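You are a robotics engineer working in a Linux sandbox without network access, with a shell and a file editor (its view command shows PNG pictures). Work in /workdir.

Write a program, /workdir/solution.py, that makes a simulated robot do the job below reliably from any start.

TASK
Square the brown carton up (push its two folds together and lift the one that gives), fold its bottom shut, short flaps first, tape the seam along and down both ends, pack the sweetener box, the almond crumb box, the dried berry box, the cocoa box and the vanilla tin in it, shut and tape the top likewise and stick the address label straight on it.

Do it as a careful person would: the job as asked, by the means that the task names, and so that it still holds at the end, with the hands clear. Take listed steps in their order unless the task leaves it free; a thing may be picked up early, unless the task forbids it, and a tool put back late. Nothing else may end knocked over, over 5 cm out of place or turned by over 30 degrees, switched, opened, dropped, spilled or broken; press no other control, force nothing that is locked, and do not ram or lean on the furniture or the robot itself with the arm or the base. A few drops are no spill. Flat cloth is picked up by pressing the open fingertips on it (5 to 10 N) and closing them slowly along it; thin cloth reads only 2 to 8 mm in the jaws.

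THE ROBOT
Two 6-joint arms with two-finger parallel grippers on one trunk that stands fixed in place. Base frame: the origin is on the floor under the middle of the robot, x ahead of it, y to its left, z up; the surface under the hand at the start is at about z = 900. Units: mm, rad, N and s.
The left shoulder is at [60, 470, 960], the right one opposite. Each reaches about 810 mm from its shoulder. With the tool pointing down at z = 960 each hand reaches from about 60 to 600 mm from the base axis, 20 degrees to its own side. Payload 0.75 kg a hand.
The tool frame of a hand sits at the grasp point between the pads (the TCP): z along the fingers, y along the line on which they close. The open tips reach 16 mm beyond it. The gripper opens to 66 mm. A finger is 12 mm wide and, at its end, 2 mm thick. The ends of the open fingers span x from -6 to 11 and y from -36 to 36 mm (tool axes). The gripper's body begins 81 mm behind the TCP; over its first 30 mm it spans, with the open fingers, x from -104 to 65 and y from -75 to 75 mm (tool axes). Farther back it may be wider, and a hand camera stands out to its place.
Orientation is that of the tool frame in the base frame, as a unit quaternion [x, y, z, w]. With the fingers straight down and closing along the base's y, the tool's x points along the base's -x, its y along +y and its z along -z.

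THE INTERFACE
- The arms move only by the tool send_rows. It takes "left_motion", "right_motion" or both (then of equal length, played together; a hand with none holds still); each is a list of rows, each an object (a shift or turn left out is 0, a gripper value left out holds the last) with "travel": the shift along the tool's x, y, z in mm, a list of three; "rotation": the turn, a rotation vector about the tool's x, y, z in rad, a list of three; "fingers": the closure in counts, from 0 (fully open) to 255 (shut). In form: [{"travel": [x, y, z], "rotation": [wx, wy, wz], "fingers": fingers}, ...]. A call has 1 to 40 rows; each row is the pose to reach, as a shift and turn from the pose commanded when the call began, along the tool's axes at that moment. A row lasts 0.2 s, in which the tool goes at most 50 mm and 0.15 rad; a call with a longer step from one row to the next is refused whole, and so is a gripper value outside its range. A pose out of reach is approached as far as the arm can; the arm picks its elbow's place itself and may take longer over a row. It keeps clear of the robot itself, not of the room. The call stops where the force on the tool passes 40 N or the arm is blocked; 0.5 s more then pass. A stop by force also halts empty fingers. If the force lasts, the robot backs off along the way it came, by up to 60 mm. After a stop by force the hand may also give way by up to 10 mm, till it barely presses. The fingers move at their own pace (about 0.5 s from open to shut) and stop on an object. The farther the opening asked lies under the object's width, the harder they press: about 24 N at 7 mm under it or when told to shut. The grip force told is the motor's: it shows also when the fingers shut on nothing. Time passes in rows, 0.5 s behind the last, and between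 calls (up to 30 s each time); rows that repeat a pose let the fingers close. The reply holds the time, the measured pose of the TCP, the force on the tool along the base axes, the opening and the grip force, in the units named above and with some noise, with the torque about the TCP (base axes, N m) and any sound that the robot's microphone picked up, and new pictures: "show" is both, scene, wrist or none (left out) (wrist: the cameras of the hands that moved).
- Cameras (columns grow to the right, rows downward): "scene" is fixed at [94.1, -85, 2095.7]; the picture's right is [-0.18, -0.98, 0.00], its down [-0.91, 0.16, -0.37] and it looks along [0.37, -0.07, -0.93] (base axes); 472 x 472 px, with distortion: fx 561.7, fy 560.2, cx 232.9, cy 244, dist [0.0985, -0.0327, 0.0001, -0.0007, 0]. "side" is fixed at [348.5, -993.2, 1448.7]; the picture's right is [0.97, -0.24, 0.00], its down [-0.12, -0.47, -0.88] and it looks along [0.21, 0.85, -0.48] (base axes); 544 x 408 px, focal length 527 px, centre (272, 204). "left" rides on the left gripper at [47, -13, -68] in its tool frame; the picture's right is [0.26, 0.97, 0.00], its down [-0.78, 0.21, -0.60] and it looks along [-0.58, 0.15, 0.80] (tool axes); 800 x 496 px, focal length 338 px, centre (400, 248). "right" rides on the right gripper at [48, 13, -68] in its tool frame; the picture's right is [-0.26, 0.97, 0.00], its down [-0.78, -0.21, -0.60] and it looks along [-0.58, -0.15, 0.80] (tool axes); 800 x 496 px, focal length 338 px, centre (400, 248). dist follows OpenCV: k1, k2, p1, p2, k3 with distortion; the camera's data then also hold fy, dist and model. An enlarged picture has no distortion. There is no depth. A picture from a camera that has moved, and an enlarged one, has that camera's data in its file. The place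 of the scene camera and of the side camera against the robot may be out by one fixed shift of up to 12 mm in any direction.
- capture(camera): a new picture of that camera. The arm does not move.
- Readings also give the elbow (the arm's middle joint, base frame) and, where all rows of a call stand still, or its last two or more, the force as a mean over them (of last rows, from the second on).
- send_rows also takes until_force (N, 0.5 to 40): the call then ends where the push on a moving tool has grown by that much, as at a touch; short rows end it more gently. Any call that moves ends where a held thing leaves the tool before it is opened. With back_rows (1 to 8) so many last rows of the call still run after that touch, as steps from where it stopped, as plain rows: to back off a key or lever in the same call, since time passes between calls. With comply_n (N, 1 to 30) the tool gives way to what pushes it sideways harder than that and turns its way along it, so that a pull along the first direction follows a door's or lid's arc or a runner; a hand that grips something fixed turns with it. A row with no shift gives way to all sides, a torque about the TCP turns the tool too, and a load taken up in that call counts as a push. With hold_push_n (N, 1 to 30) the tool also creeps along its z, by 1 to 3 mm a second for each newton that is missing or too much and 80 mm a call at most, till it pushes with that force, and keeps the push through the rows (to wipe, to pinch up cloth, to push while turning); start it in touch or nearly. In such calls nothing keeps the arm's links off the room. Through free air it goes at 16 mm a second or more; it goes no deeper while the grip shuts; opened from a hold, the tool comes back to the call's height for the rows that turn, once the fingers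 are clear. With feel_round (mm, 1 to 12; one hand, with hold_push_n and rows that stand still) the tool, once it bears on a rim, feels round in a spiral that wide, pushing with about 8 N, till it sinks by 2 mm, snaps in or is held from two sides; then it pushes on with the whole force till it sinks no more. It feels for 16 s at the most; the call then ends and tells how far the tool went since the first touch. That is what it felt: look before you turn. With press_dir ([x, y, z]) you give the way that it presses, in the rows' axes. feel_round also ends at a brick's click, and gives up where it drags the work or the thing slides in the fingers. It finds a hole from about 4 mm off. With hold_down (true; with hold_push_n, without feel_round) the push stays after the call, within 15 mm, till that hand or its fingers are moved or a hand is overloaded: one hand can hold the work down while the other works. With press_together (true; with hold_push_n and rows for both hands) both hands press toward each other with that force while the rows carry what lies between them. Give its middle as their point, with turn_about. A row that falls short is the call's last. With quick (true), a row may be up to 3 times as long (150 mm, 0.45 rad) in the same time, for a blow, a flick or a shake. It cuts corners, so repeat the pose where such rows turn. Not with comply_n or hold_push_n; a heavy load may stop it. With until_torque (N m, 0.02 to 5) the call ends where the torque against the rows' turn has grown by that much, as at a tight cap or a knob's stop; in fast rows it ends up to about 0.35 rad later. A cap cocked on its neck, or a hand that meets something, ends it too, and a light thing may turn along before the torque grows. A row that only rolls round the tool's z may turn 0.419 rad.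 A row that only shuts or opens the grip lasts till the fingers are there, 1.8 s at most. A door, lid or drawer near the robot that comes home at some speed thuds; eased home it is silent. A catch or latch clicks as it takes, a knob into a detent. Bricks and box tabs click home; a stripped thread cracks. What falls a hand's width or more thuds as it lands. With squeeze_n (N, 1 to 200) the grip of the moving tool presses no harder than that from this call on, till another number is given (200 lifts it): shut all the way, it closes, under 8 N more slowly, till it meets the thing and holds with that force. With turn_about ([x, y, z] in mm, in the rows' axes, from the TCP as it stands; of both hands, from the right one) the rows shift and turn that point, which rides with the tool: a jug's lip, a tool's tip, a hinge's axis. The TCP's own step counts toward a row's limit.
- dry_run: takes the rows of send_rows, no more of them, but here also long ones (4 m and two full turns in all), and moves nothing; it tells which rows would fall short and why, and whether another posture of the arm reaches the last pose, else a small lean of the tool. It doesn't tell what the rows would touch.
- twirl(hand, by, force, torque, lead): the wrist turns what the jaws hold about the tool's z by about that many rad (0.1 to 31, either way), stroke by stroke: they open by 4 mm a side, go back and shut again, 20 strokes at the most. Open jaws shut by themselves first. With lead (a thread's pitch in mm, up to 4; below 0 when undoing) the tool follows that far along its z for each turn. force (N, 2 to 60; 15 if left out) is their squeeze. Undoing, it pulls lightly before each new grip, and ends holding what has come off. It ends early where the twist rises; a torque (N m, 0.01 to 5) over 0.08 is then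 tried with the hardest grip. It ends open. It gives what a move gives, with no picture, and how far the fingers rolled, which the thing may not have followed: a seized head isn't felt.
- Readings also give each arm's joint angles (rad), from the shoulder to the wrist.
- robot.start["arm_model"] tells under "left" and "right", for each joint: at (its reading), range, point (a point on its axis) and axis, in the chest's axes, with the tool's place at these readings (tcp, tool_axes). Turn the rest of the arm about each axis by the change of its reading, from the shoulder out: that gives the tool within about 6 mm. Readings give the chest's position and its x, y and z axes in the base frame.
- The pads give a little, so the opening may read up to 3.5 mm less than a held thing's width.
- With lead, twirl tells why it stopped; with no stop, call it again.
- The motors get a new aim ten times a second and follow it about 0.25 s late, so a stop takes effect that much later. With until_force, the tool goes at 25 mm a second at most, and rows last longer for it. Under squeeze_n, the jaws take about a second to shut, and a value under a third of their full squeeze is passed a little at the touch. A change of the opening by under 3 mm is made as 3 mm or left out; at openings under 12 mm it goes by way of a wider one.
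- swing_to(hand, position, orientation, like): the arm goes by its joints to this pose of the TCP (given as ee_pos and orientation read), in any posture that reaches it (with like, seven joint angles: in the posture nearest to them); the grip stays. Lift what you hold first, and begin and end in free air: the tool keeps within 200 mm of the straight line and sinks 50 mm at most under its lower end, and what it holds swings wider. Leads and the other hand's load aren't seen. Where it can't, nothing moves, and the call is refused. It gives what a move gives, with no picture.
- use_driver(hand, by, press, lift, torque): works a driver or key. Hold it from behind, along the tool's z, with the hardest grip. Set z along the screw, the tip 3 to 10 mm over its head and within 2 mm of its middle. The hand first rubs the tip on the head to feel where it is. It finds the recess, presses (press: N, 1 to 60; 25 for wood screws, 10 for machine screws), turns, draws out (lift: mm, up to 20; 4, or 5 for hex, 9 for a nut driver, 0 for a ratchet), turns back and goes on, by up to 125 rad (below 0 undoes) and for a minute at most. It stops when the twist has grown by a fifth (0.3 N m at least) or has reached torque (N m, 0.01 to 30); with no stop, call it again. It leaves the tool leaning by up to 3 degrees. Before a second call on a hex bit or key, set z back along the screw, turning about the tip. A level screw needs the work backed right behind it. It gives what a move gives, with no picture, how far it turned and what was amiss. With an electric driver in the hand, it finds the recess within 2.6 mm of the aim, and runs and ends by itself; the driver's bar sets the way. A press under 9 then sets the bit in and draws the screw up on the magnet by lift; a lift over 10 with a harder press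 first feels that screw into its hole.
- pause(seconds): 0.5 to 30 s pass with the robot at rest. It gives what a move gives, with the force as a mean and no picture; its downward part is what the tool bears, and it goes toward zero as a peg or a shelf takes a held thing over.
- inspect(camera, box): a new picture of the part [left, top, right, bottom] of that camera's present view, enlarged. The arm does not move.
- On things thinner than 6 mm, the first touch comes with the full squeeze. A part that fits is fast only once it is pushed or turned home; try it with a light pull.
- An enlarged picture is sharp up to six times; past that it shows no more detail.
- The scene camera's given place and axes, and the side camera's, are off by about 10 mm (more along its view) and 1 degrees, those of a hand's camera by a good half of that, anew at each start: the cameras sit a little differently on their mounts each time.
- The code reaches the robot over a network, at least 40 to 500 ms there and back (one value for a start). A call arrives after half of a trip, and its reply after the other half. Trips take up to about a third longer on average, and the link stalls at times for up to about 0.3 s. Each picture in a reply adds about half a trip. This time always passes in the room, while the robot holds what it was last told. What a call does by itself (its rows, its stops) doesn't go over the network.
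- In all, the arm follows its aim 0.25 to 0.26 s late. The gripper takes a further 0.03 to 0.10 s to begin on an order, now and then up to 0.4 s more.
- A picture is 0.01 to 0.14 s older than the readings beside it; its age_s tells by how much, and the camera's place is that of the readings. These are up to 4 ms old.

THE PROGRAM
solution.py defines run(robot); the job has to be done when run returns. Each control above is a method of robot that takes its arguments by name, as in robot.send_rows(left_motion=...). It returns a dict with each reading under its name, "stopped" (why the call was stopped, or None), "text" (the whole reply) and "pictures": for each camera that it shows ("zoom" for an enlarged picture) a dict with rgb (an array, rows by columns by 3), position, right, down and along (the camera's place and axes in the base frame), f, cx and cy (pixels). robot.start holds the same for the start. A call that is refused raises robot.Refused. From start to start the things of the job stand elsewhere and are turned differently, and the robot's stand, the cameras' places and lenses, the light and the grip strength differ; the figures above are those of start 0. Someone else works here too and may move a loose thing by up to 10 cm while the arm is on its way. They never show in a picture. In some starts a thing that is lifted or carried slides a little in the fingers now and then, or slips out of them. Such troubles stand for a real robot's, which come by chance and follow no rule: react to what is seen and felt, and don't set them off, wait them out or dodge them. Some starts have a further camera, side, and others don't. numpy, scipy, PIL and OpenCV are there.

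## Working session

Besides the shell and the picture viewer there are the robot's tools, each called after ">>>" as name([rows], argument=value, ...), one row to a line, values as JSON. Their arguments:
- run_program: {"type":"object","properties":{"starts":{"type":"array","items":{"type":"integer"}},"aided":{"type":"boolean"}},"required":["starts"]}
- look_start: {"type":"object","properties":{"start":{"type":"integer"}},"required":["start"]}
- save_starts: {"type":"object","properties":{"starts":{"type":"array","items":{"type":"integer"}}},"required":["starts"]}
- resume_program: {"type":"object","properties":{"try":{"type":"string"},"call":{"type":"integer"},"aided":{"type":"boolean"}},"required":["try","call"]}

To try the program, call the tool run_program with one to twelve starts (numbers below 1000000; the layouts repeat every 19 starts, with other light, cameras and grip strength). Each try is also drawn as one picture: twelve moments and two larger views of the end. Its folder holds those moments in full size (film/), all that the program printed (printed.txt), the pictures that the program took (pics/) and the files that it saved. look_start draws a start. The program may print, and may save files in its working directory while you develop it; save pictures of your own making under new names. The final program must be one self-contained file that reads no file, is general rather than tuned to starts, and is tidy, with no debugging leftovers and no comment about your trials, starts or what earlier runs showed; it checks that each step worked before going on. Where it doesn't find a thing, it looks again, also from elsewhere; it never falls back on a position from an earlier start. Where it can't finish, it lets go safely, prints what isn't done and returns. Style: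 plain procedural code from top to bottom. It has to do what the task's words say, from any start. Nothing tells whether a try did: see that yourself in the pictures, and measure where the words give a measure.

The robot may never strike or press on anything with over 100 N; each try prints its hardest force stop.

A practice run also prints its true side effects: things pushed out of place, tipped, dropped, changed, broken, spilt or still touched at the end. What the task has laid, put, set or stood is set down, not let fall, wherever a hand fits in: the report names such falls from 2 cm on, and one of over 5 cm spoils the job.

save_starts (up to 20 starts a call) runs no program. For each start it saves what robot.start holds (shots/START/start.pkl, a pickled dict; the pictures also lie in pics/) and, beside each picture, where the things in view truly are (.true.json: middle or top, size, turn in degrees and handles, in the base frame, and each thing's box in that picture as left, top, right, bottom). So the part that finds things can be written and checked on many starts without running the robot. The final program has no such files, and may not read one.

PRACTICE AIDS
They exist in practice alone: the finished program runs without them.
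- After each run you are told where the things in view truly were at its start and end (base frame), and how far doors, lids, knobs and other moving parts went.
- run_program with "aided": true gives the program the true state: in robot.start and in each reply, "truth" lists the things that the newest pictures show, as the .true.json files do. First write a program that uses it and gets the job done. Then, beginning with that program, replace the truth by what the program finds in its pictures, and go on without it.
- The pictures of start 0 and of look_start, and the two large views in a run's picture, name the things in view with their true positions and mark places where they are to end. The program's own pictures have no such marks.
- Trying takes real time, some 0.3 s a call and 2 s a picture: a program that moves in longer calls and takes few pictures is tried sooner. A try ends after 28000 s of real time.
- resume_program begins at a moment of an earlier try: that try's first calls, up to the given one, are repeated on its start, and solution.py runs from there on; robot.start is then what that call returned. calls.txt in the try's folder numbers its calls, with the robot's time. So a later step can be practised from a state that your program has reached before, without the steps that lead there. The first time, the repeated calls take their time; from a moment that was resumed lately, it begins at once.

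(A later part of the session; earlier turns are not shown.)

```bash
cd /workdir && cat src/d_steps.py
```

```text
# ---------------------------------------------------------------- helpers for the steps

def back_off(hand, by, rise=0):
    """The pose that much farther back along the fingers, and higher."""
    return shifted(hand, -by * goal(hand)[1][:, 2] + rise * UP)


def moved_with(pose, old, new):
    """The pose of a hand that takes the frame old to new."""
    turn = new[1] @ old[1].T
    return new[0] + turn @ (pose[0] - old[0]), turn @ pose[1]


def plan_places():
    """Where the carton is squared and where it stands: right of the board, clear of the gun."""
    x = max(S['board'][0][0], 470)
    board_edge = S['board'][0][1] - BOARD[1] / 2
    gun_edge = S['gun'][0][1] + 63
    S['prying'] = max(455, S['edge'] + 165), min(board_edge - 18, -60)
    S['squaring'] = flat_frame(x - 35, min(board_edge - 62, 10), 0)
    S['creasing'] = flat_frame(x - 20, max(board_edge - 175, min(board_edge - 110, gun_edge + 270)), 0)
    centre = vec(x - 85, min(board_edge - 135, -195), TABLE)
    S['bench'] = centre, rz(heading(centre - SHOULDER['right']))
    S['turning'] = flat_frame(centre[0] + 10, max(centre[1] - 12, min(board_edge - 147, gun_edge + 305)), 18)
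    S['packing'] = vec(centre[0], min(board_edge - 255, -240), TABLE), S['bench'][1]


# ---------------------------------------------------------------- squaring the carton up

LIP, SLOT = 228.0, 185.0   # from the left fold: where the upper flap overhangs the lower, and where it is held
SKEW = -7                 # the right hand's turn in the plane of the flap that it holds


def at_flap(flat, along, depth, height, skew):
    """The open right hand with its lower fingertip that far in from the flat carton's near edge."""
    R = flat[1] @ aim(0, 32, -90) @ ry(skew)
    return at(flat, depth - FLAT_REACH, -along, height) - R[:, 1] * OPEN / 2, R, OPEN


def left_tip_at(points, azimuths):
    """The shut left hand with its fingertips at the first of some low points that leaves it room."""
    things, tilts = surroundings()[1:], [aim(*a) for a in itertools.product(azimuths, (58, 52, 47, 43), (0, 30, -30))]
    for point in points:
        rooms = [(clearance('left', point, R, 0, things), R) for R in tilts
                 if stretch('left', point + 15 * UP, R) < REACH - 2]
        room, R = max(rooms, key=lambda r: min(r[0], 16) - r[1][2, 2], default=(0, None))
        if room > 8:
            return point, R, 0


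def prying_way(flat, skew, table=0):
    """Along the table to the lower flap's edge, up over it, and in under the upper flap."""
    return [at_flap(flat, along, depth, table + height, turn) for along, depth, height, turn in (
        (LIP, -18, 4, skew), (LIP, -13, 1, skew), (LIP, 10, 1, skew), (LIP, 11, 4, skew), (LIP, 14, 7, skew),
        (LIP - 8, 21, 8, skew), (SLOT, 34, 10, SKEW))]


def plan_prying(flat):
    """The left hand's pose on the flat carton and the right hand's skew, if both hands get there."""
    def easy(p, R, _):
        q = inverse('right', p, R)
        return q is not None and q[4] > .25 and -2.6 < q[3] < 0 and stretch('right', p, R) > 190

    press = left_tip_at([at(flat, across, -along, 9) for along in (85, 70, 55, 42) for across in (-35, -85)],
                        range(-80, -29, 10))
    for skew in (-8, 0, 10, 20):
        if (press and at(flat, -18 - FLAT_REACH, -LIP, 0)[0] > S['edge'] + 8
                and all(easy(*pose) for pose in prying_way(flat, skew) + [at_flap(flat, LIP, -18, 110, skew)])):
            return press, skew


def touch_down(point):
    """Sets the shut right fingers down at a point, and gives their height there."""
    R = aim(heading(point - SHOULDER['right']), 82)
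    swing(right=(point + 110 * UP, R, 0))
    move(speed=25, right=(point + 16 * UP, R))
    settle('right')
    return lower_until_stopped('right', 35)


def turn_flat(flat):
    """Turns the flat carton straight by a push on one end of a long edge, where there is room for that."""
    middle, angle, pushes = at(flat, 0, -FLAT_HALF, 0), -4 - heading(flat[1][:, 0]), []
    for side, offset in itertools.product((1, -1), (155, 130, 105)):
        arm = flat[1] @ vec(-side * (FLAT_REACH + 7), -side * np.sign(angle) * offset, 0)
        travel = side * flat[1][:, 0] * np.radians(abs(angle)) * 115**2 / offset
        way = [middle + t * rz(t * angle / 2) @ travel + rz(t * angle) @ arm for t in np.linspace(0, 1, 5)]
        way.insert(0, way[0] - 16 * unit(travel))
        poses = [(p + 5 * UP, aim(heading(p - SHOULDER['right']), 82), 0) for p in way]
        if way[0][0] > S['edge'] + 10 and all(
                reachable('right', *p) and clearance('right', *p, surroundings()[1:]) > 14 for p in poses):
            pushes.append((abs((middle + travel)[0] - S['prying'][0]), way, middle + travel))
    if not pushes:
        return None
    _, way, middle = min(pushes, key=lambda push: push[0])
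    print('shove', way[0], way[-1], angle)  #D
    height = touch_down(way[0]) + 3 - TABLE
    R = goal('right')[1]
    move(speed=9, right=[(p + height * UP, R) for p in way])
    move(speed=25, right=[(way[-1] + 8 * unit(way[0] - way[1]) + up * UP, R) for up in (14, 130)])
    return middle + FLAT_HALF * rz(-4)[:, 1], rz(-4)


def beside_board(flat, x):
    """The flat carton with its middle at x, and as near to the board as it fits."""
    y = S['prying'][1] - FLAT_REACH * abs(flat[1][1, 0])
    return vec(x + FLAT_HALF * flat[1][0, 1], y, TABLE), flat[1]


def drag_flat(flat, target):
    """Presses on the flat carton's middle and slides it along."""
    print('shove drag', flat[0], target[0], heading(flat[1][:, 0]))  #D
    touch_down(at(flat, 0, -FLAT_HALF, 11))
    end = where('right')[0] + target[0] - flat[0]
    for _ in range(3):
        rest = (end - where('right')[0]) * (1, 1, 0)
        if norm(rest) > 3:
            move(speed=10, keep_trim=True, right=shifted('right', rest))
    lift_off('right', 120)
    return target


def pinch_upper_layer():
    """Holds the flat carton down, slides a finger between its layers and takes the upper long flap."""
    expected = None
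    for _ in range(8):
        flat = see_flat(expected)
        plan = plan_prying(flat)
        if plan is None:
            target = beside_board(flat, S['prying'][0])
            if abs(heading(flat[1][:, 0]) + 4) < 6 or plan_prying((target[0] - 6 * Y, target[1])):
                expected = drag_flat(flat, target)
            else:
                expected = turn_flat(flat) or drag_flat(flat, beside_board(flat, S['edge'] + 215))
            park('right')
            continue
        (point, R, _), skew = plan
        swing(left=above('left', (point, R, 0), 120), right=at_flap(flat, LIP, -18, 110, skew))
        move(speed=22, left=(point + 14 * UP, R), right=at_flap(flat, LIP, -18, 18, skew))
        settle('left', 'right')
        move(speed=8, keep_trim=True, left=[(point, R), (point, R, 0, -9 * UP)])
        lower_until_stopped('right', 38)
        tip, R = where('right')
        table = (tip + R[:, 1] * OPEN / 2)[2] - TABLE
        rep('left', 'press'); rep('right', 'table %.1f' % table); cart()  #D
        move(speed=4, keep_trim=True, right=prying_way(flat, skew, table))
        rep('right', 'in'); cart()  #D
        shut_slowly('right')
        rep('right', 'pinch'); cart()  #D
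        held = holds('right', CARD)
        if not held:
            jaws('right', OPEN)
            move(speed=10, right=[at_flap(flat, LIP, -30, table + 8, skew), at_flap(flat, LIP, -30, 110, skew)])
        if held:
            move(speed=6, right=shifted('right', -12 * UP))
        lift_off('left', 120)
        if held:
            return see_flat(flat)
        park('left', 'right')
    raise Failed('the upper layer of the flat carton could not be pinched')


def shut_slowly(hand):
    p, R, opening, _ = goal(hand)
    play({hand: [(p, R, opening * t) for t in np.linspace(1, 0, 8)[1:]]}, True)


def push_folds_together(flat):
    """Holds the left fold while the upper layer, with the right fold, is lifted and pushed at it."""
    move(speed=10, spin=2.5, right=moved_with(goal('right'), flat, S['squaring']))
    cart('placed')  #D
    along = S['squaring'][1][:, 1]
    stop = left_tip_at([at(S['squaring'], across, -15, 9) for across in (-30, -42, -60, -80)], (-75, -65, -55))
    require(stop, 'the left hand does not reach the left fold')
    point, R, _ = stop
    swing(left=above('left', stop, 110))
    move(speed=20, left=(point + 18 * UP, R))
    settle('left')
    move(speed=6, keep_trim=True, left=[(point, R), (point, R, 0, -8 * UP)])
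    rep('left', 'stop'); cart()  #D
    start, held = goal('right')[:2]

    def opened(angle, wall):
        outward = along * sin(wall) + UP * cos(wall)
        return {'right': (start + SHORT_WALL * (along * (1 - cos(angle)) + UP * sin(angle)), held),
                'left': (point + 17 * (along * (1 - cos(wall)) + UP * sin(wall)) + 4 * (outward - UP), R, 0,
                         -(8 - wall / 20) * unit(outward + UP))}

    move(speed=8, keep_trim=True, **together(opened(a, 0.85 * a) for a in range(12, 73, 12)))
    wait(6)
    rep('right', 'arc'); rep('left'); cart()  #D
    require(holds('right', CARD), 'the carton slipped from the fingers')
    move(speed=10, keep_trim=True, **together(opened(a, a) for a in (56, 40)))
    move(speed=12, left=above('left', (where('left')[0] + 12 * along, R, 0), 20),
         right=shifted('right', -35 * along + 15 * UP))
    cart('sprung')  #D
    lift_off('left', 110)
    park('left')


def crease_corners():
    """Leans the open tube on its left fold and bends it past square, so that it stays square."""
    def leaning(angle, roll, lift=0):
        frame = S['creasing'][0] + (lift + 1) * UP, rx(-roll)
        return (at(frame, -82, SHORT_WALL * (1 - cos(angle)) - SLOT, SHORT_WALL * sin(angle) + 6),
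                frame[1] @ aim(0, 10, -90) @ ry(SKEW))

    for _ in range(3):
        move(speed=20, spin=5, right=leaning(40, 60, 35))
        cart('leaning')  #D
        move(speed=11, spin=3.5, right=[leaning(*a) for a in (
            (40, 60), (55, 60), (75, 55), (95, 40), (115, 22), (130, 8), (149, 3))])
        wait(8)
        rep('right', 'over'); cart()  #D
        bent = lag('right')[2] < 26
        move(speed=12, right=[leaning(115, 4), leaning(90, 4, 10), leaning(90, 0, 50)])
        cart('hang')  #D
        require(holds('right', CARD), 'the carton slipped from the fingers')
        if bent:
            return
    raise Failed('the carton would not bend square')


def stand_bottom_up():
    """Turns the tube's near end up and stands it as near to its place as the arm reaches."""
    centre, axes = S['bench']

    def holding(back, lift, dip, along=60):
        return (at((centre, axes), SHORT_WALL / 2 - back, along, LID['bottom'] + 33 + lift),
                axes @ aim(0, dip, -90) @ ry(SKEW))

    while not reachable('right', *holding(8, 20, 88, 68)):
        centre = centre - 5 * axes[:, 0]
    p, R = goal('right')[:2]
    high = vec(p[0], (p[1] + holding(0, 0, 0)[0][1]) / 2, 1200)
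    move(speed=25, spin=5, right=[(high - 40 * UP, aim(5, 20, -90) @ ry(SKEW)),
                                  (high, aim(20, 50, -90) @ ry(SKEW)), holding(60, 85, 72)])
    cart('up')  #D
    move(speed=9, spin=3, right=[holding(40, 48, 80), holding(16, 28, 86), holding(8, 20, 88)])
    lower_until_stopped('right', 45, 4)
    rep('right', 'stood'); cart()  #D
    move(speed=5, right=[(where('right')[0] + shift * axes[:, 1], goal('right')[1]) for shift in (0, 8)])
    jaws('right', 22)
    move(speed=12, right=back_off('right', 55))
    cart('free')  #D
    del S['flat']
    S.update(carton=(centre, axes), end='bottom', flaps=np.zeros(4))
    park('right')


def holding_short_flap(end, side, across, angle=0, radius=52):
    out, up = on_flap(HALF_LENGTH, LID[end] + SHORT_HINGE, angle, radius)
    return at(S['carton'], across, side * out, up), S['carton'][1] @ rx(side * angle) @ aim(0, 82)


def pinch_short_flap(end, side, across):
    swing(right=(*holding_short_flap(end, side, across, 0, 108), 44))
    settle('right')
    move(speed=12, right=holding_short_flap(end, side, across))
    jaws('right', 0)
    return holds('right', CARD)


def drag_to(place):
    move(speed=9, spin=2.5, right=moved_with(goal('right'), S['carton'], place))
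    S['carton'] = place


def by_end_walls(frame, height, gap=0, force=0):
    """Both hands, shut, at the carton's end walls."""
    along, reach = frame[1][:, 1], HALF_LENGTH + CARD / 2 + gap
    return {'left': (at(frame, 0, reach, height), frame[1] @ aim(-90, 33), 0, -force * along),
            'right': (at(frame, 0, -reach, height), frame[1] @ aim(62, 40), 0, force * along)}


def by_long_walls(frame, height, gap=0, force=0):
    """The open right hand at the near wall, and the shut left one opposite the middle between its fingertips."""
    across, reach = frame[1][:, 0], HALF_WIDTH + 6 + gap
    return {'left': (at(frame, reach, 60, height), frame[1] @ aim(-110, 36), 0, -force * across),
            'right': (at(frame, -reach, 60, height), frame[1] @ aim(0, 48), OPEN, force * across)}


def slide_to(place, end, clamp):
    """Clamps the carton and moves it. Slanting fingertips slide on the card, so it follows only the way they press."""
    carton, height = S['carton'], LID[end] - 22
    swing(**{h: above(h, pose, 105) for h, pose in clamp(carton, height, 30).items()})
    move(speed=20, **clamp(carton, height, 20))
    settle('left', 'right', within=3)
    move(speed=6, keep_trim=True, **together([clamp(carton, height), clamp(carton, height, 0, 4)]))
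    move(speed=7, spin=2, **clamp(place, height, 0, 4))
    rel('left', 'slid'); rel('right'); cart()  #D
    move(speed=12, **together([clamp(place, height), clamp(place, height, 22),
                               {h: above(h, pose, 105) for h, pose in clamp(place, height, 30).items()}]))
    S['carton'] = place
    park('left', 'right')


def bring_to(place, end, short, long, within=16):
    """Finds the carton and, if need be, moves it to a place: by a short flap if they stand up."""
    aimed_turn = 0
    for attempt in range(5):
        carton = see_carton(end, short, long)
        across, along, _ = local(carton, place[0])
        turn = wrap(heading(place[1][:, 0]) - heading(carton[1][:, 0]))
        if max(abs(across), abs(along), abs(turn) * 2.5) < within * (1 + attempt / 4):
            return
        if not short:
            if pinch_short_flap(end, -1, 0):
                drag_to(place)
            jaws('right', 30)
            move(speed=15, right=shifted('right', 55 * UP))
            park('right')
        elif (max(abs(across), abs(turn) * 2.5) > min(abs(along), within)
              and stretch('left', *by_long_walls(carton, LID[end] - 22)['left'][:2]) < REACH + 12):
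            aimed_turn += np.clip(turn, -5, 5) * (attempt > 0)
            slide_to((place[0], rz(aimed_turn) @ place[1]), end, by_long_walls)
        else:
            slide_to((at(carton, 0, along, 0), place[1]), end, by_end_walls)
    raise Failed('the carton could not be brought to its place')


def square_up():
    plan_places()
    push_folds_together(pinch_upper_layer())
    ckpt('open')  #D
    crease_corners()
    stand_bottom_up()


# ---------------------------------------------------------------- folding flaps

SPLAY = 35   # how far the top's long flaps rest outward while the carton is packed


def on_short_flap(end, side, angle, radius, opening=OPEN):
    """The right hand, upright, with its inner fingertip on a short flap and its outer one off the carton."""
    out, up = on_flap(HALF_LENGTH, LID[end] + SHORT_HINGE, angle, radius, 1.5)
    return at(S['carton'], 20, side * (out + opening / 2), up), S['carton'][1] @ aim(0, 80), opening


def crease_short_flap(end, side):
    """Presses a short flap far in, as it springs back by two fifths: at its wall, or else down to the items."""
    squeeze = [on_short_flap(end, side, 130 + 22 * t, 42, OPEN - 45 * t) for t in np.linspace(0, 1, 8)]
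    if end == 'top':
        squeeze = [on_short_flap(end, side, angle, 44) for angle in (133, 138, 143)]
    move(speed=7, right=[on_short_flap(end, side, a, r) for a, r in ((90, 46), (112, 43), (130, 42))])
    cart('130')  #D
    play({'right': squeeze})
    wait(9)
    rep('right', 'squeezed'); cart()  #D
    play({'right': squeeze[::-2] + squeeze[:1]})
    move(speed=15, right=[on_short_flap(end, side, *a) for a in ((105, 42), (80, 42), (35, 100), (20, 108))])
    cart('free')  #D


def bend_short_flap(end, side, long):
    """Pinches a short flap, draws the carton to its place by it, and bends it half way in."""
    for _ in range(3):
        see_carton(end, 0, long)
        bent = pinch_short_flap(end, side, 22)
        if bent:
            drag_to(S['bench'])
            move(speed=8, spin=4, right=[holding_short_flap(end, side, 22, a) for a in range(10, 51, 10)])
            wait(3)
            rep('right', 'bent'); cart()  #D
            bent = width('right') < 8
            move(speed=9, spin=5, right=[holding_short_flap(end, side, 22, a) for a in (40, 28 * bent)])
        jaws('right', 26)
        move(speed=15, right=back_off('right', 60))
        cart('free')  #D
        park('right')
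        if bent:
            return
    raise Failed('a short flap would not bend')


def push_short_flaps_in(end, bent):
    """Pushes both short flaps in at once, so that the light carton stays where it is."""
    def left(angle, radius, outside=4):
        out, up = on_flap(HALF_LENGTH, LID[end] + SHORT_HINGE, angle, radius, outside)
        force = S['carton'][1] @ vec(0, -cos(angle), -sin(angle)) * max(0, angle - 25) / 25
        return at(S['carton'], 20, out, up), S['carton'][1] @ aim(-90, 37, 90), 0, force

    def right(angle, radius, outside=0):
        p, R, opening = on_short_flap(end, -1, angle, radius)
        return p - outside * S['carton'][1][:, 1], R, opening

    swing(left=left(0, 110, 70), right=right(0, 110, 10))
    move(speed=20, left=left(bent - 15, 54, 14), right=right(bent - 15, 54, 12))
    settle('left', 'right')
    cart('ready')  #D
    angles = range(bent - 5, 81, 10)
    move(speed=6, left=[left(a, 54 - a / 15) for a in angles],
         right=[right(a, 54 - a / 15, max(0, 7 - max(a, 20) / 4)) for a in angles])
    cart('80')  #D
    move(speed=6, left=left(100, 47), right=right(90, 46))
    rep('left', 'in')  #D
    crease_short_flap(end, -1)
    move(speed=15, left=[left(80, 47)[:3], left(50, 50)[:3], left(20, 70, 70)])
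    park('left', 'right')


def fold_short_flap(end, side, rest):
    swing(right=on_short_flap(end, side, rest - 25, 110))
    move(speed=20, right=on_short_flap(end, side, rest - 12, 50))
    settle('right')
    move(speed=7, right=[on_short_flap(end, side, angle, 47) for angle in range(int(rest) + 10, 80, 20)])
    crease_short_flap(end, side)
    park('right')


def fold_short_flaps(end, long):
    """Folds both short flaps, while the long ones stand at that angle."""
    for side in (1, -1):
        bend_short_flap(end, side, long)
    see_carton(end, 25, long)
    push_short_flaps_in(end, 25)
    see_carton(end, 70, long)
    fold_short_flap(end, 1, 60)
    for _ in range(3):
        see_carton(end, 70, long)
        side, rest = min(zip((1, -1), S['flaps'][1::2]), key=lambda flap: flap[1])
        if rest > 58:
            return
        fold_short_flap(end, side, rest)
    require(rest > 40, 'a short flap would not stay in')


def by_long_flap(end, hand, inward, up, push=(0, 0)):
    """The shut left hand by the far flap, or the open right one by the near flap; it pushes inward and down."""
    side, axes = MIRROR[hand], S['carton'][1]
    R, opening, along, half_thickness = (aim(-90, 36), 0, 78, 10) if hand == 'left' else (aim(0, 88), OPEN - 6, 60, 0)
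    point = at(S['carton'], side * (inward - half_thickness - HALF_WIDTH), along, LID[end] + LONG_HINGE + up)
    return point, axes @ R, opening, axes @ vec(side * push[0], 0, -push[1])


def on_long_flap(end, hand, angle, outside=0, newtons=0):
    out, up = on_flap(0, 0, angle, 56, outside + (1 if hand == 'left' else 7 - max(angle, 0) / 18))
    return by_long_flap(end, hand, -out, up, (newtons * cos(angle), newtons * sin(angle)))


def crease_long_flap(end, hand, rest, backed_at, newtons):
    """Folds a long flap shut and lets it spring back, while the other hand backs the opposite side."""
    other = next(h for h in SHOULDER if h != hand)

    def backing(gap, push=0):
        return by_long_walls(S['carton'], LID[end] + backed_at, gap, push)[other]

    def pushing(pose):
        return {hand: pose, other: backing(0, 0.75 * abs(pose[3] @ S['carton'][1][:, 0]))}

    edge, (height, shut) = FLAP * sin(min(rest, 0)), (55, 99) if hand == 'left' else (50, 93)
    way = [by_long_flap(end, hand, inward, height, (push, push / 3))
           for inward, push in ((edge - 40, 0), (edge - 16, 0), (edge / 2 - 5, 5), (8, 6), (27, newtons - 2))]
    if rest > 25:
        way = [on_long_flap(end, hand, rest - 12, outside) for outside in (22, 4)]
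    swing(**{h: by_long_flap(end, h, -50 + edge * (h == hand), 115) for h in SHOULDER})
    move(speed=20, **{hand: way[0], other: backing(24)})
    settle('left', 'right', within=5, rounds=1)
    move(speed=6, keep_trim=True, **together(map(pushing, way[1:])))
    rel(hand, 'broken'); rel(other); cart()  #D
    move(speed=5, keep_trim=True, **together(pushing(on_long_flap(end, hand, angle, 0, newtons))
                                             for angle in (45, 55, 65, 80, shut) if angle > rest))
    rel(hand, 'shut'); rel(other); cart()  #D
    wait(4)
    away = [on_long_flap(end, hand, *a) for a in ((88,), (70, 5), (50, 10), (20, 30))]
    if hand == 'left':
        away[1:] = [by_long_flap(end, hand, *a) for a in ((48, 40), (40, 80), (0, 95))]
    move(speed=12, **{hand: away, other: [backing(0), backing(0), backing(0), backing(25)]})
    cart('gable')  #D
    move(**{h: by_long_flap(end, h, -50, 115) for h in SHOULDER})
    park('left', 'right')


def fold_long_flap(end, hand, backed_at):
    """Creases the near flap with the right hand or the far one with the left, until it is seen to stay bent."""
    side = NEAR if hand == 'right' else FAR
    for newtons in (8.5, 11, 13, None):
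        rest = see_long_flap(end, side)
        if rest > (47 if newtons else 40):
            return
        require(newtons, 'a long flap would not fold')
        centre, axes = S['carton']
        turn = wrap(heading(S['bench'][1][:, 0]) - heading(axes[:, 0]))
        S['carton'] = centre, rz(np.clip(turn, -7, 7)) @ axes
        crease_long_flap(end, hand, rest, backed_at, newtons)
        S['flaps'][side] = 50


def fold_bottom():
    fold_short_flaps('bottom', 0)
    ckpt('short')  #D
    fold_long_flap('bottom', 'right', 6)
    fold_long_flap('bottom', 'left', -14)


def trap_short_flaps(rest):
    """Wedges the top's short flaps down with the open right hand, while the left bends the far flap over them."""
    carton = S['carton']
    gap, R = at(carton, -30, 0, LID['top'] + SHORT_HINGE), carton[1] @ aim(0, 80)

    def holding(angle, back=0):
        out, up = on_flap(HALF_WIDTH, LID['top'] + LONG_HINGE, angle, 46)
        axes = carton[1] @ ry(-angle) @ aim(-90, 26)
        return at(carton, out, 72, up) - back * axes[:, 2], axes

    swing(right=(gap + 110 * UP, R, OPEN), left=(*holding(rest, 110), 44))
    move(speed=20, right=(gap + 32 * UP, R), left=holding(rest, 55))
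    settle('left', 'right', within=2.5)
    move(speed=8, right=(gap - 27 * UP, R), left=holding(rest))
    jaws('left', 0)
    rel('right', 'wedge'); rel('left'); cart()  #D
    if holds('left', CARD):
        move(speed=7, spin=3.5, left=[holding(angle) for angle in np.linspace(rest, 72, 12)[1:]])
        wait(5)
        rel('left', 'bent'); rep('left'); cart()  #D
        move(speed=9, spin=5, left=[holding(angle) for angle in (60, 50, 40)])
        rest = 40
    jaws('left', 24)
    move(speed=15, left=holding(rest, 75), right=(gap + 40 * UP, R))
    cart('free')  #D
    move(left=shifted('left', 70 * UP), right=(gap + 110 * UP, R))
    park('left', 'right')


def fold_top():
    see_board()
    plan_places()
    fold_short_flaps('top', -SPLAY)
    ckpt('topshort')  #D
    for attempt in range(4):
        rest = see_long_flap('top', FAR)
        if rest > 28:
            break
        require(attempt < 3, 'the short flaps would not stay down')
        trap_short_flaps(rest)
        S['flaps'][FAR] = 35
    ckpt('trapped')  #D
    fold_long_flap('top', 'right', -20)
    fold_long_flap('top', 'left', -20)
```

```bash
cd /workdir && cat src/f_pack.py src/g_label.py
```

```text
# ---------------------------------------------------------------- turning the carton over

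def turn_over():
    """Clamps the carton by its ends, just under its centre of gravity, and rolls it over in the air.

    The right fingertips grip the card, as they stand square on it; the left ones only back it.
    """
    see_carton('bottom', 90, 90)
    slide_to(S['turning'], 'bottom', by_end_walls)
    carton = see_carton('bottom', 90, 90)
    pivot = 92

    def clamp(height, dip, roll, gap=0, force=0):
        hands = by_end_walls(carton, height, gap, force)
        return {'left': by_end_walls(carton, height + 6, gap, force)['left'],
                'right': (hands['right'][0], carton[1] @ aim(90, dip, roll), *hands['right'][2:])}

    landing = LID['bottom'] - pivot
    swing(**clamp(210, 8, 270, 45))
    move(speed=20, **clamp(pivot, 8, 270, 18))
    settle('left', 'right')
    move(speed=5, keep_trim=True, **together([clamp(pivot, 8, 270), clamp(pivot, 8, 270, 0, 12)]))
    rel('left', 'clamp'); rel('right'); cart()  #D
    move(speed=10, keep_trim=True, **clamp(180, 0, 270, 0, 12))
    rel('left', 'lifted'); rel('right'); cart()  #D
    move(spin=6, keep_trim=True, **together(clamp(180, 0, roll, 0, 12) for roll in (225, 180, 135, 90)))
    cart('rolled')  #D
    move(speed=8, keep_trim=True, **together([clamp(115, 8, 90, 0, 12), clamp(landing - 5, 8, 90, 0, 12)]))
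    rep('left', 'down'); rep('right'); cart()  #D
    move(speed=6, keep_trim=True, **together([clamp(landing, 8, 90), clamp(landing + 5, 8, 90, 22)]))
    cart('free')  #D
    move(**clamp(210, 8, 90, 45))
    park('left', 'right')


def splay_long_flaps():
    """Bends the top's long flaps outward to make room: the right hand pinches one, the left hooks the other."""
    carton, rest = S['carton'], -S['flaps'][::2]

    def bending(angles, gap, rise=0, newtons=0):
        far = on_flap(HALF_WIDTH, LID['top'] + LONG_HINGE, -angles[0], 56, -gap)
        near = on_flap(HALF_WIDTH, LID['top'] + LONG_HINGE, -angles[1], 52 + rise)
        return {'left': (at(carton, far[0], 42, far[1] + rise), carton[1] @ aim(-100, 44), 0,
                         newtons * carton[1] @ vec(cos(angles[0]), 0, -sin(angles[0]))),
                'right': (at(carton, -near[0], 38, near[1]), carton[1] @ ry(-angles[1]) @ aim(-90, 85))}

    swing(left=bending(rest, 24, 70)['left'], right=(*bending(rest, 24, 70)['right'], 44))
    move(speed=15, **bending(rest, 24, 35))
    settle('left', 'right')
    move(speed=12, **bending(rest, 24))
    jaws('right', 0)
    if holds('right', CARD):
        move(speed=6, spin=4, **together(bending(angles, 7, 0, min(6, k * 10 / 3))
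                                         for k, angles in enumerate(np.linspace(rest, SPLAY / 0.58, 7))))
        wait(6)
        rep('left', 'splay'); rep('right'); cart()  #D
        rest = vec(SPLAY, SPLAY)
        move(speed=10, spin=5, **bending(rest, 14))
    jaws('right', 26)
    move(speed=15, left=bending(rest - 10, 24, 70)['left'], right=back_off('right', 70))
    cart('splayed')  #D
    park('left', 'right')


def open_top():
    """Turns the carton over, splays its long flaps and brings it to where it is packed."""
    see_board()
    plan_places()
    for attempt in range(3):
        turn_over()
        if not bottom_is_up():
            break
        require(attempt < 2, 'the carton could not be turned over')
    ckpt('flipped')  #D
    bring_to(S['bench'], 'top', 0, 0, 25)
    for attempt in range(3):
        splay_long_flaps()
        see_carton('top', 0, -SPLAY, (-55, 15))
        if S['flaps'][::2].max() < -14:
            break
        require(attempt < 2, 'the long flaps would not stay open')
    bring_to(S['packing'], 'top', 0, S['flaps'][::2])


# ---------------------------------------------------------------- packing

BITE, LEAN = 13, 13   # how far the fingertips reach under an item's top, and its lean as it goes in


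def packing_grip(name):
    """A grip is the hand's turn against the item, its dip, its offset along the item and its lean sideways."""
    return 0, 76 if name.endswith('tin') else 63, 0, 0


def at_item(name, frame, grip, rise=0):
    turn, dip, offset, lean = grip
    return at(frame, offset, 0, ITEMS[name][0][2] - BITE) + rise * UP, frame[1] @ rx(lean) @ aim(turn, dip)


def ways_round(name, frame):
    """The frames in which an item looks the same."""
    turns = range(-60, 121, 15) if name.endswith('tin') else (0, 180)
    return [(frame[0], frame[1] @ rz(turn)) for turn in turns]


def room_for(hand, name, frame, grip, things):
    """The hand's clearance on its way down to an item; negative where it doesn't reach."""
    if not all(reachable(hand, *at_item(name, frame, grip, rise)) for rise in (0, 45)):
        return -99
    return min(clearance(hand, *at_item(name, frame, grip, rise), OPEN, things) for rise in (0, 30))


def direct_way(name, frame, things):
    """The item's frame in which the right hand can take it for packing, if there is one."""
    rooms = [(room_for('right', name, way, packing_grip(name), things), way) for way in ways_round(name, frame)]
    room, way = max(rooms, key=lambda r: min(r[0], 12) - abs(wrap(heading(r[1][1][:, 0]) - 45)) / 100)
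    return way if room > 5 else None


def free_spots(name, things):
    """Places where an item can stand, wholly on the board or wholly off it."""
    for x, y, turn in itertools.product(np.arange(S['edge'] + 60, 600, 20), range(-460, 260, 20), range(-60, 91, 15)):
        inside = BOARD[:2] / 2 - np.abs(local(S['board'], vec(x, y, 0))[:2])
        extent = np.abs(S['board'][1].T @ rz(turn))[:2, :2] @ ITEMS[name][0][:2] / 2
        if (inside > extent).all() or (inside < -extent - 15).any():
            yield flat_frame(x, y, turn, TABLE + BOARD[2] * (inside > 0).all())


def plan_relay(name, frame, things):
    """A hand, its grip and a spot, to bring an item to where the right hand can take it for packing."""
    size, picks = ITEMS[name][0], []
    later = [(turn, *packing_grip(name)[1:]) for turn in (-12, 12)]
    grips = itertools.product((0, 8, -8, 16, -16), (63, 55, 48, 42), (0, -size[0] / 4), (0, 9, -9))
    for grip, hand, way in itertools.product(grips, SHOULDER, ways_round(name, frame)[::3 if size[0] == size[1] else 1]):
        room = room_for(hand, name, way, grip, things)
        if room > 3:
            picks.append((abs(grip[0]) / 2 - grip[1] / 6 - grip[2] / 7 + abs(grip[3]) / 3 - min(room, 14), hand, way, grip))
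    spots = [spot for spot in sorted(free_spots(name, things), key=lambda spot: norm(spot[0] - frame[0]))
             if all(stretch('right', *at_item(name, spot, grip, 45)) < REACH - 8 for grip in later)]
    picks.sort(key=lambda pick: pick[0])
    for _, hand, way, grip in picks[:3] + picks[3::8]:
        for spot in spots:
            corners = vec([(*at(spot, x * size[0] / 2, y * size[1] / 2, 28), 0) for x in (-1, 0, 1) for y in (-1, 1)])
            if (room_for(hand, name, spot, grip, things[1:]) > 12 and min(distance(corners, t) for t in things) > 13
                    and all(room_for('right', name, spot, other, things[1:]) > 12 for other in later)):
                return hand, way, grip, spot
    raise Failed(f'the {name} is out of reach')


def holds_item(hand, name):
    return ITEMS[name][0].min() - 4.5 < width(hand) < OPEN - 2.5


def pick(hand, name, frame, grip):
    """Takes an item and lifts it; tells whether the hand holds it."""
    swing(**{hand: (*at_item(name, frame, grip, 150), OPEN)})
    move(**{hand: at_item(name, frame, grip, 40)})
    settle(hand)
    if still_there(frame, find_item_ahead(name, look_by_hand(hand), frame), (27, 11)):
        move(speed=10, **{hand: at_item(name, frame, grip)})
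        settle(hand)
        jaws(hand, 0)
    rep(hand, 'pick ' + name); tell(name)  #D
    if holds_item(hand, name):
        S[hand]['weight'] = ITEMS[name][0].prod() / 150000
        move(speed=18, **{hand: at_item(name, frame, grip, 150)})
        tell(name, 'lifted')  #D
        if holds_item(hand, name):
            return True
    S[hand].update(EMPTY)
    jaws(hand, OPEN)
    move(**{hand: at_item(name, frame, grip, 150)})
    park(hand)
    return False


def relay(name, things):
    hand, way, grip, spot = plan_relay(name, S[name], things)
    print('   relay', name, hand, grip, spot[0], round(heading(spot[1][:, 0])))  #D
    if not pick(hand, name, way, grip):
        return
    swing(speed=35, **{hand: at_item(name, spot, grip, 150)})
    move(**{hand: at_item(name, spot, grip, 14)})
    settle(hand)
    if holds_item(hand, name):
        lower_until_stopped(hand, 35)
    S[hand].update(EMPTY)
    move(speed=5, **{hand: (where(hand)[0], goal(hand)[1])})
    jaws(hand, OPEN)
    S[name] = spot
    move(**{hand: at_item(name, spot, grip, 150)})
    tell(name, 'relayed')  #D
    park(hand)


def put_in(name):
    """Lowers the item in the right hand to its place in the carton, leaning so that the fingers clear the wall."""
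    size, (across, along) = ITEMS[name]

    def pose(share, rise):
        axes = S['carton'][1] @ ry(-np.sign(across) * LEAN * share) @ rz(-90 if along < 0 else 90)
        foot = at(S['carton'], across * share, along * (1 + share) / 2, FLOOR + size[1] / 2 * sin(LEAN))
        return at_item(name, (foot, axes), packing_grip(name), rise)

    move(right=above('right', goal('right'), 55))
    swing(speed=35, right=pose(0, 205))
    move(speed=18, right=[pose(0.2, 110), pose(0.7, 62), pose(1, 46)])
    settle('right')
    rep('right', 'over'); tell(name); cart()  #D
    move(speed=8, keep_trim=True, right=pose(1, 6))
    if holds_item('right', name):
        lower_until_stopped('right', 30, 4)
    rep('right', 'in %.1f' % (where('right')[0] - pose(1, 0)[0])[2]); tell(name); cart()  #D
    held = holds_item('right', name)
    S['right'].update(EMPTY)
    move(speed=5, right=(where('right')[0] + UP, goal('right')[1]))
    jaws('right', width('right') + 10)
    move(speed=10, right=[pose(1, max(25, (goal('right')[0] - pose(1, 0)[0])[2] + 15)), pose(0.7, 62)])
    move(right=pose(0, 190))
    tell(name, 'packed'); cart()  #D
    park('right')
    return held


def pack(name):
    for attempt in range(8):
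        require(attempt < 7, f'the {name} could not be packed')
        carton = see_carton('top', 0, -SPLAY)
        see_board([other for other in ITEMS if other in S])
        if (np.abs(local(carton, S[name][0])[:2]) < (HALF_WIDTH, HALF_LENGTH)).all():
            break
        things = surroundings(name) + carton_blocks(carton, 'top', S['flaps'])
        way = direct_way(name, S[name], things)
        if way is None:
            relay(name, things)
        elif pick('right', name, way, packing_grip(name)) and put_in(name):
            break
    del S[name]

# ---------------------------------------------------------------- the label

def peel_label():
    """Pinches the label's free end with the left hand and draws it off its feeder."""
    def before(label, back, rise):
        return at(label, 15 - LABEL[0] / 2 - back, 0, rise), label[1] @ aim(0, 25, 90), 30

    label = see_label()
    swing(left=before(label, 60, 110))
    for _ in range(3):
        move(speed=20, left=before(label, 45, 20))
        expected, label = label, see_label()
        if norm(label[0] - expected[0]) < 12:
            break
        move(left=[before(expected, 60, 80), before(label, 60, 80)])
    move(speed=12, left=before(label, 26, 8))
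    settle('left')
    move(speed=6, left=before(label, 0, 0))
    settle('left')
    jaws('left', 0)
    move(speed=7, left=before(label, 50, 5)[:2])
    move(speed=12, left=before(label, 100, 65)[:2])
    rep('left', 'peeled'); tell('address')  #D
    move(left=shifted('left', 60 * UP))


def laying_label(frame, along, height, dip, opening=0):
    """The left hand with the label's end, over the lid."""
    return at(frame, 0, LABEL[0] / 2 - 5 + along, LID['top'] + height), frame[1] @ aim(-90, dip, 90), opening


def fetch_label():
    """Holds the label over the lid; gives the carton's frame, turned and shifted by how the label sits in the hand."""
    for attempt in range(3):
        carton = see_carton('top', 90, 90)
        off_its_feeder = attempt and not find_label(look(S['label'][0], 170), S['label'][0], 110)
        if not off_its_feeder:
            peel_label()
        swing(speed=30, left=laying_label(carton, 20, 130, 15))
        move(speed=15, left=laying_label(carton, 0, 85, 15))
        settle('left')
        end = where('left')[0] + 15 * carton[1][:, 1], carton[1] @ rz(-90)
        seen = find_held_label(look(at(carton, 0, 0, 130), 160), end) or off_its_feeder and end
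        print('   held label', SC['held label'], SC['numbers'], seen and (local(end, seen[0]), heading(seen[1][:, 0]) - heading(end[1][:, 0]))); tell('address', 'over'); cart()  #D
        if seen and norm(seen[0] - end[0]) < 40:
            turn = rz(np.clip(wrap(heading(end[1][:, 0]) - heading(seen[1][:, 0])), -12, 12))
            tips = at(carton, -local(end, seen[0])[1] / 2, LABEL[0] / 2 - 5, 0)
            return tips - (LABEL[0] / 2 - 5) * (turn @ carton[1])[:, 1], turn @ carton[1]
        move(left=laying_label(carton, 20, 130, 15))
        park('left')
    raise Failed('the label could not be peeled off')


def stick_label():
    """Lays the label along the lid, pins it with the right hand while the left lets go, and smooths it."""
    frame, carton = fetch_label(), S['carton']

    def on_label(across, along, height, force=0):
        return at(carton, across, along, LID['top'] + height), carton[1] @ aim(40, 62), 0, -force * UP

    move(speed=7, left=[laying_label(frame, *way) for way in ((-13, 50, 15), (-5, 25, 22), (0, 4, 24))])
    rep('left', 'laid'); tell('address')  #D
    swing(right=on_label(0, 0, 90))
    move(speed=15, right=on_label(0, 0, 14))
    move(speed=6, right=[on_label(0, 0, 2), on_label(0, 0, 2, 7)])
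    move(left=laying_label(frame, 0, 9, 24, 11))
    move(speed=4, left=laying_label(frame, 35, 9, 24, 11))
    tell('address', 'out')  #D
    move(speed=15, left=laying_label(frame, 80, 70, 24, 11))
    park('left')
    for across, along in ((0, 52), (24, 52), (24, -36), (-24, -36), (-24, 52)):
        move(speed=14, right=[(where('right')[0] + 8 * UP, goal('right')[1]), on_label(across, along, 10)])
        move(speed=6, right=[on_label(across, along, 2), on_label(across, along, 2, 6)])
    move(speed=15, right=[(where('right')[0] + up * UP, goal('right')[1]) for up in (0, 90)])
    tell('address', 'stuck'); cart()  #D
    park('right')
    lid, straight = at(carton, 0, 0, LID['top']), heading(carton[1][:, 1])
    label = find('label', lambda *a: find_label(*a, lid[2], straight + np.arange(-30, 31, 3)), lid, 160, 50)
    require(abs(wrap(heading(label[1][:, 0]) - straight, 180)) < 10, 'the label is askew')
```

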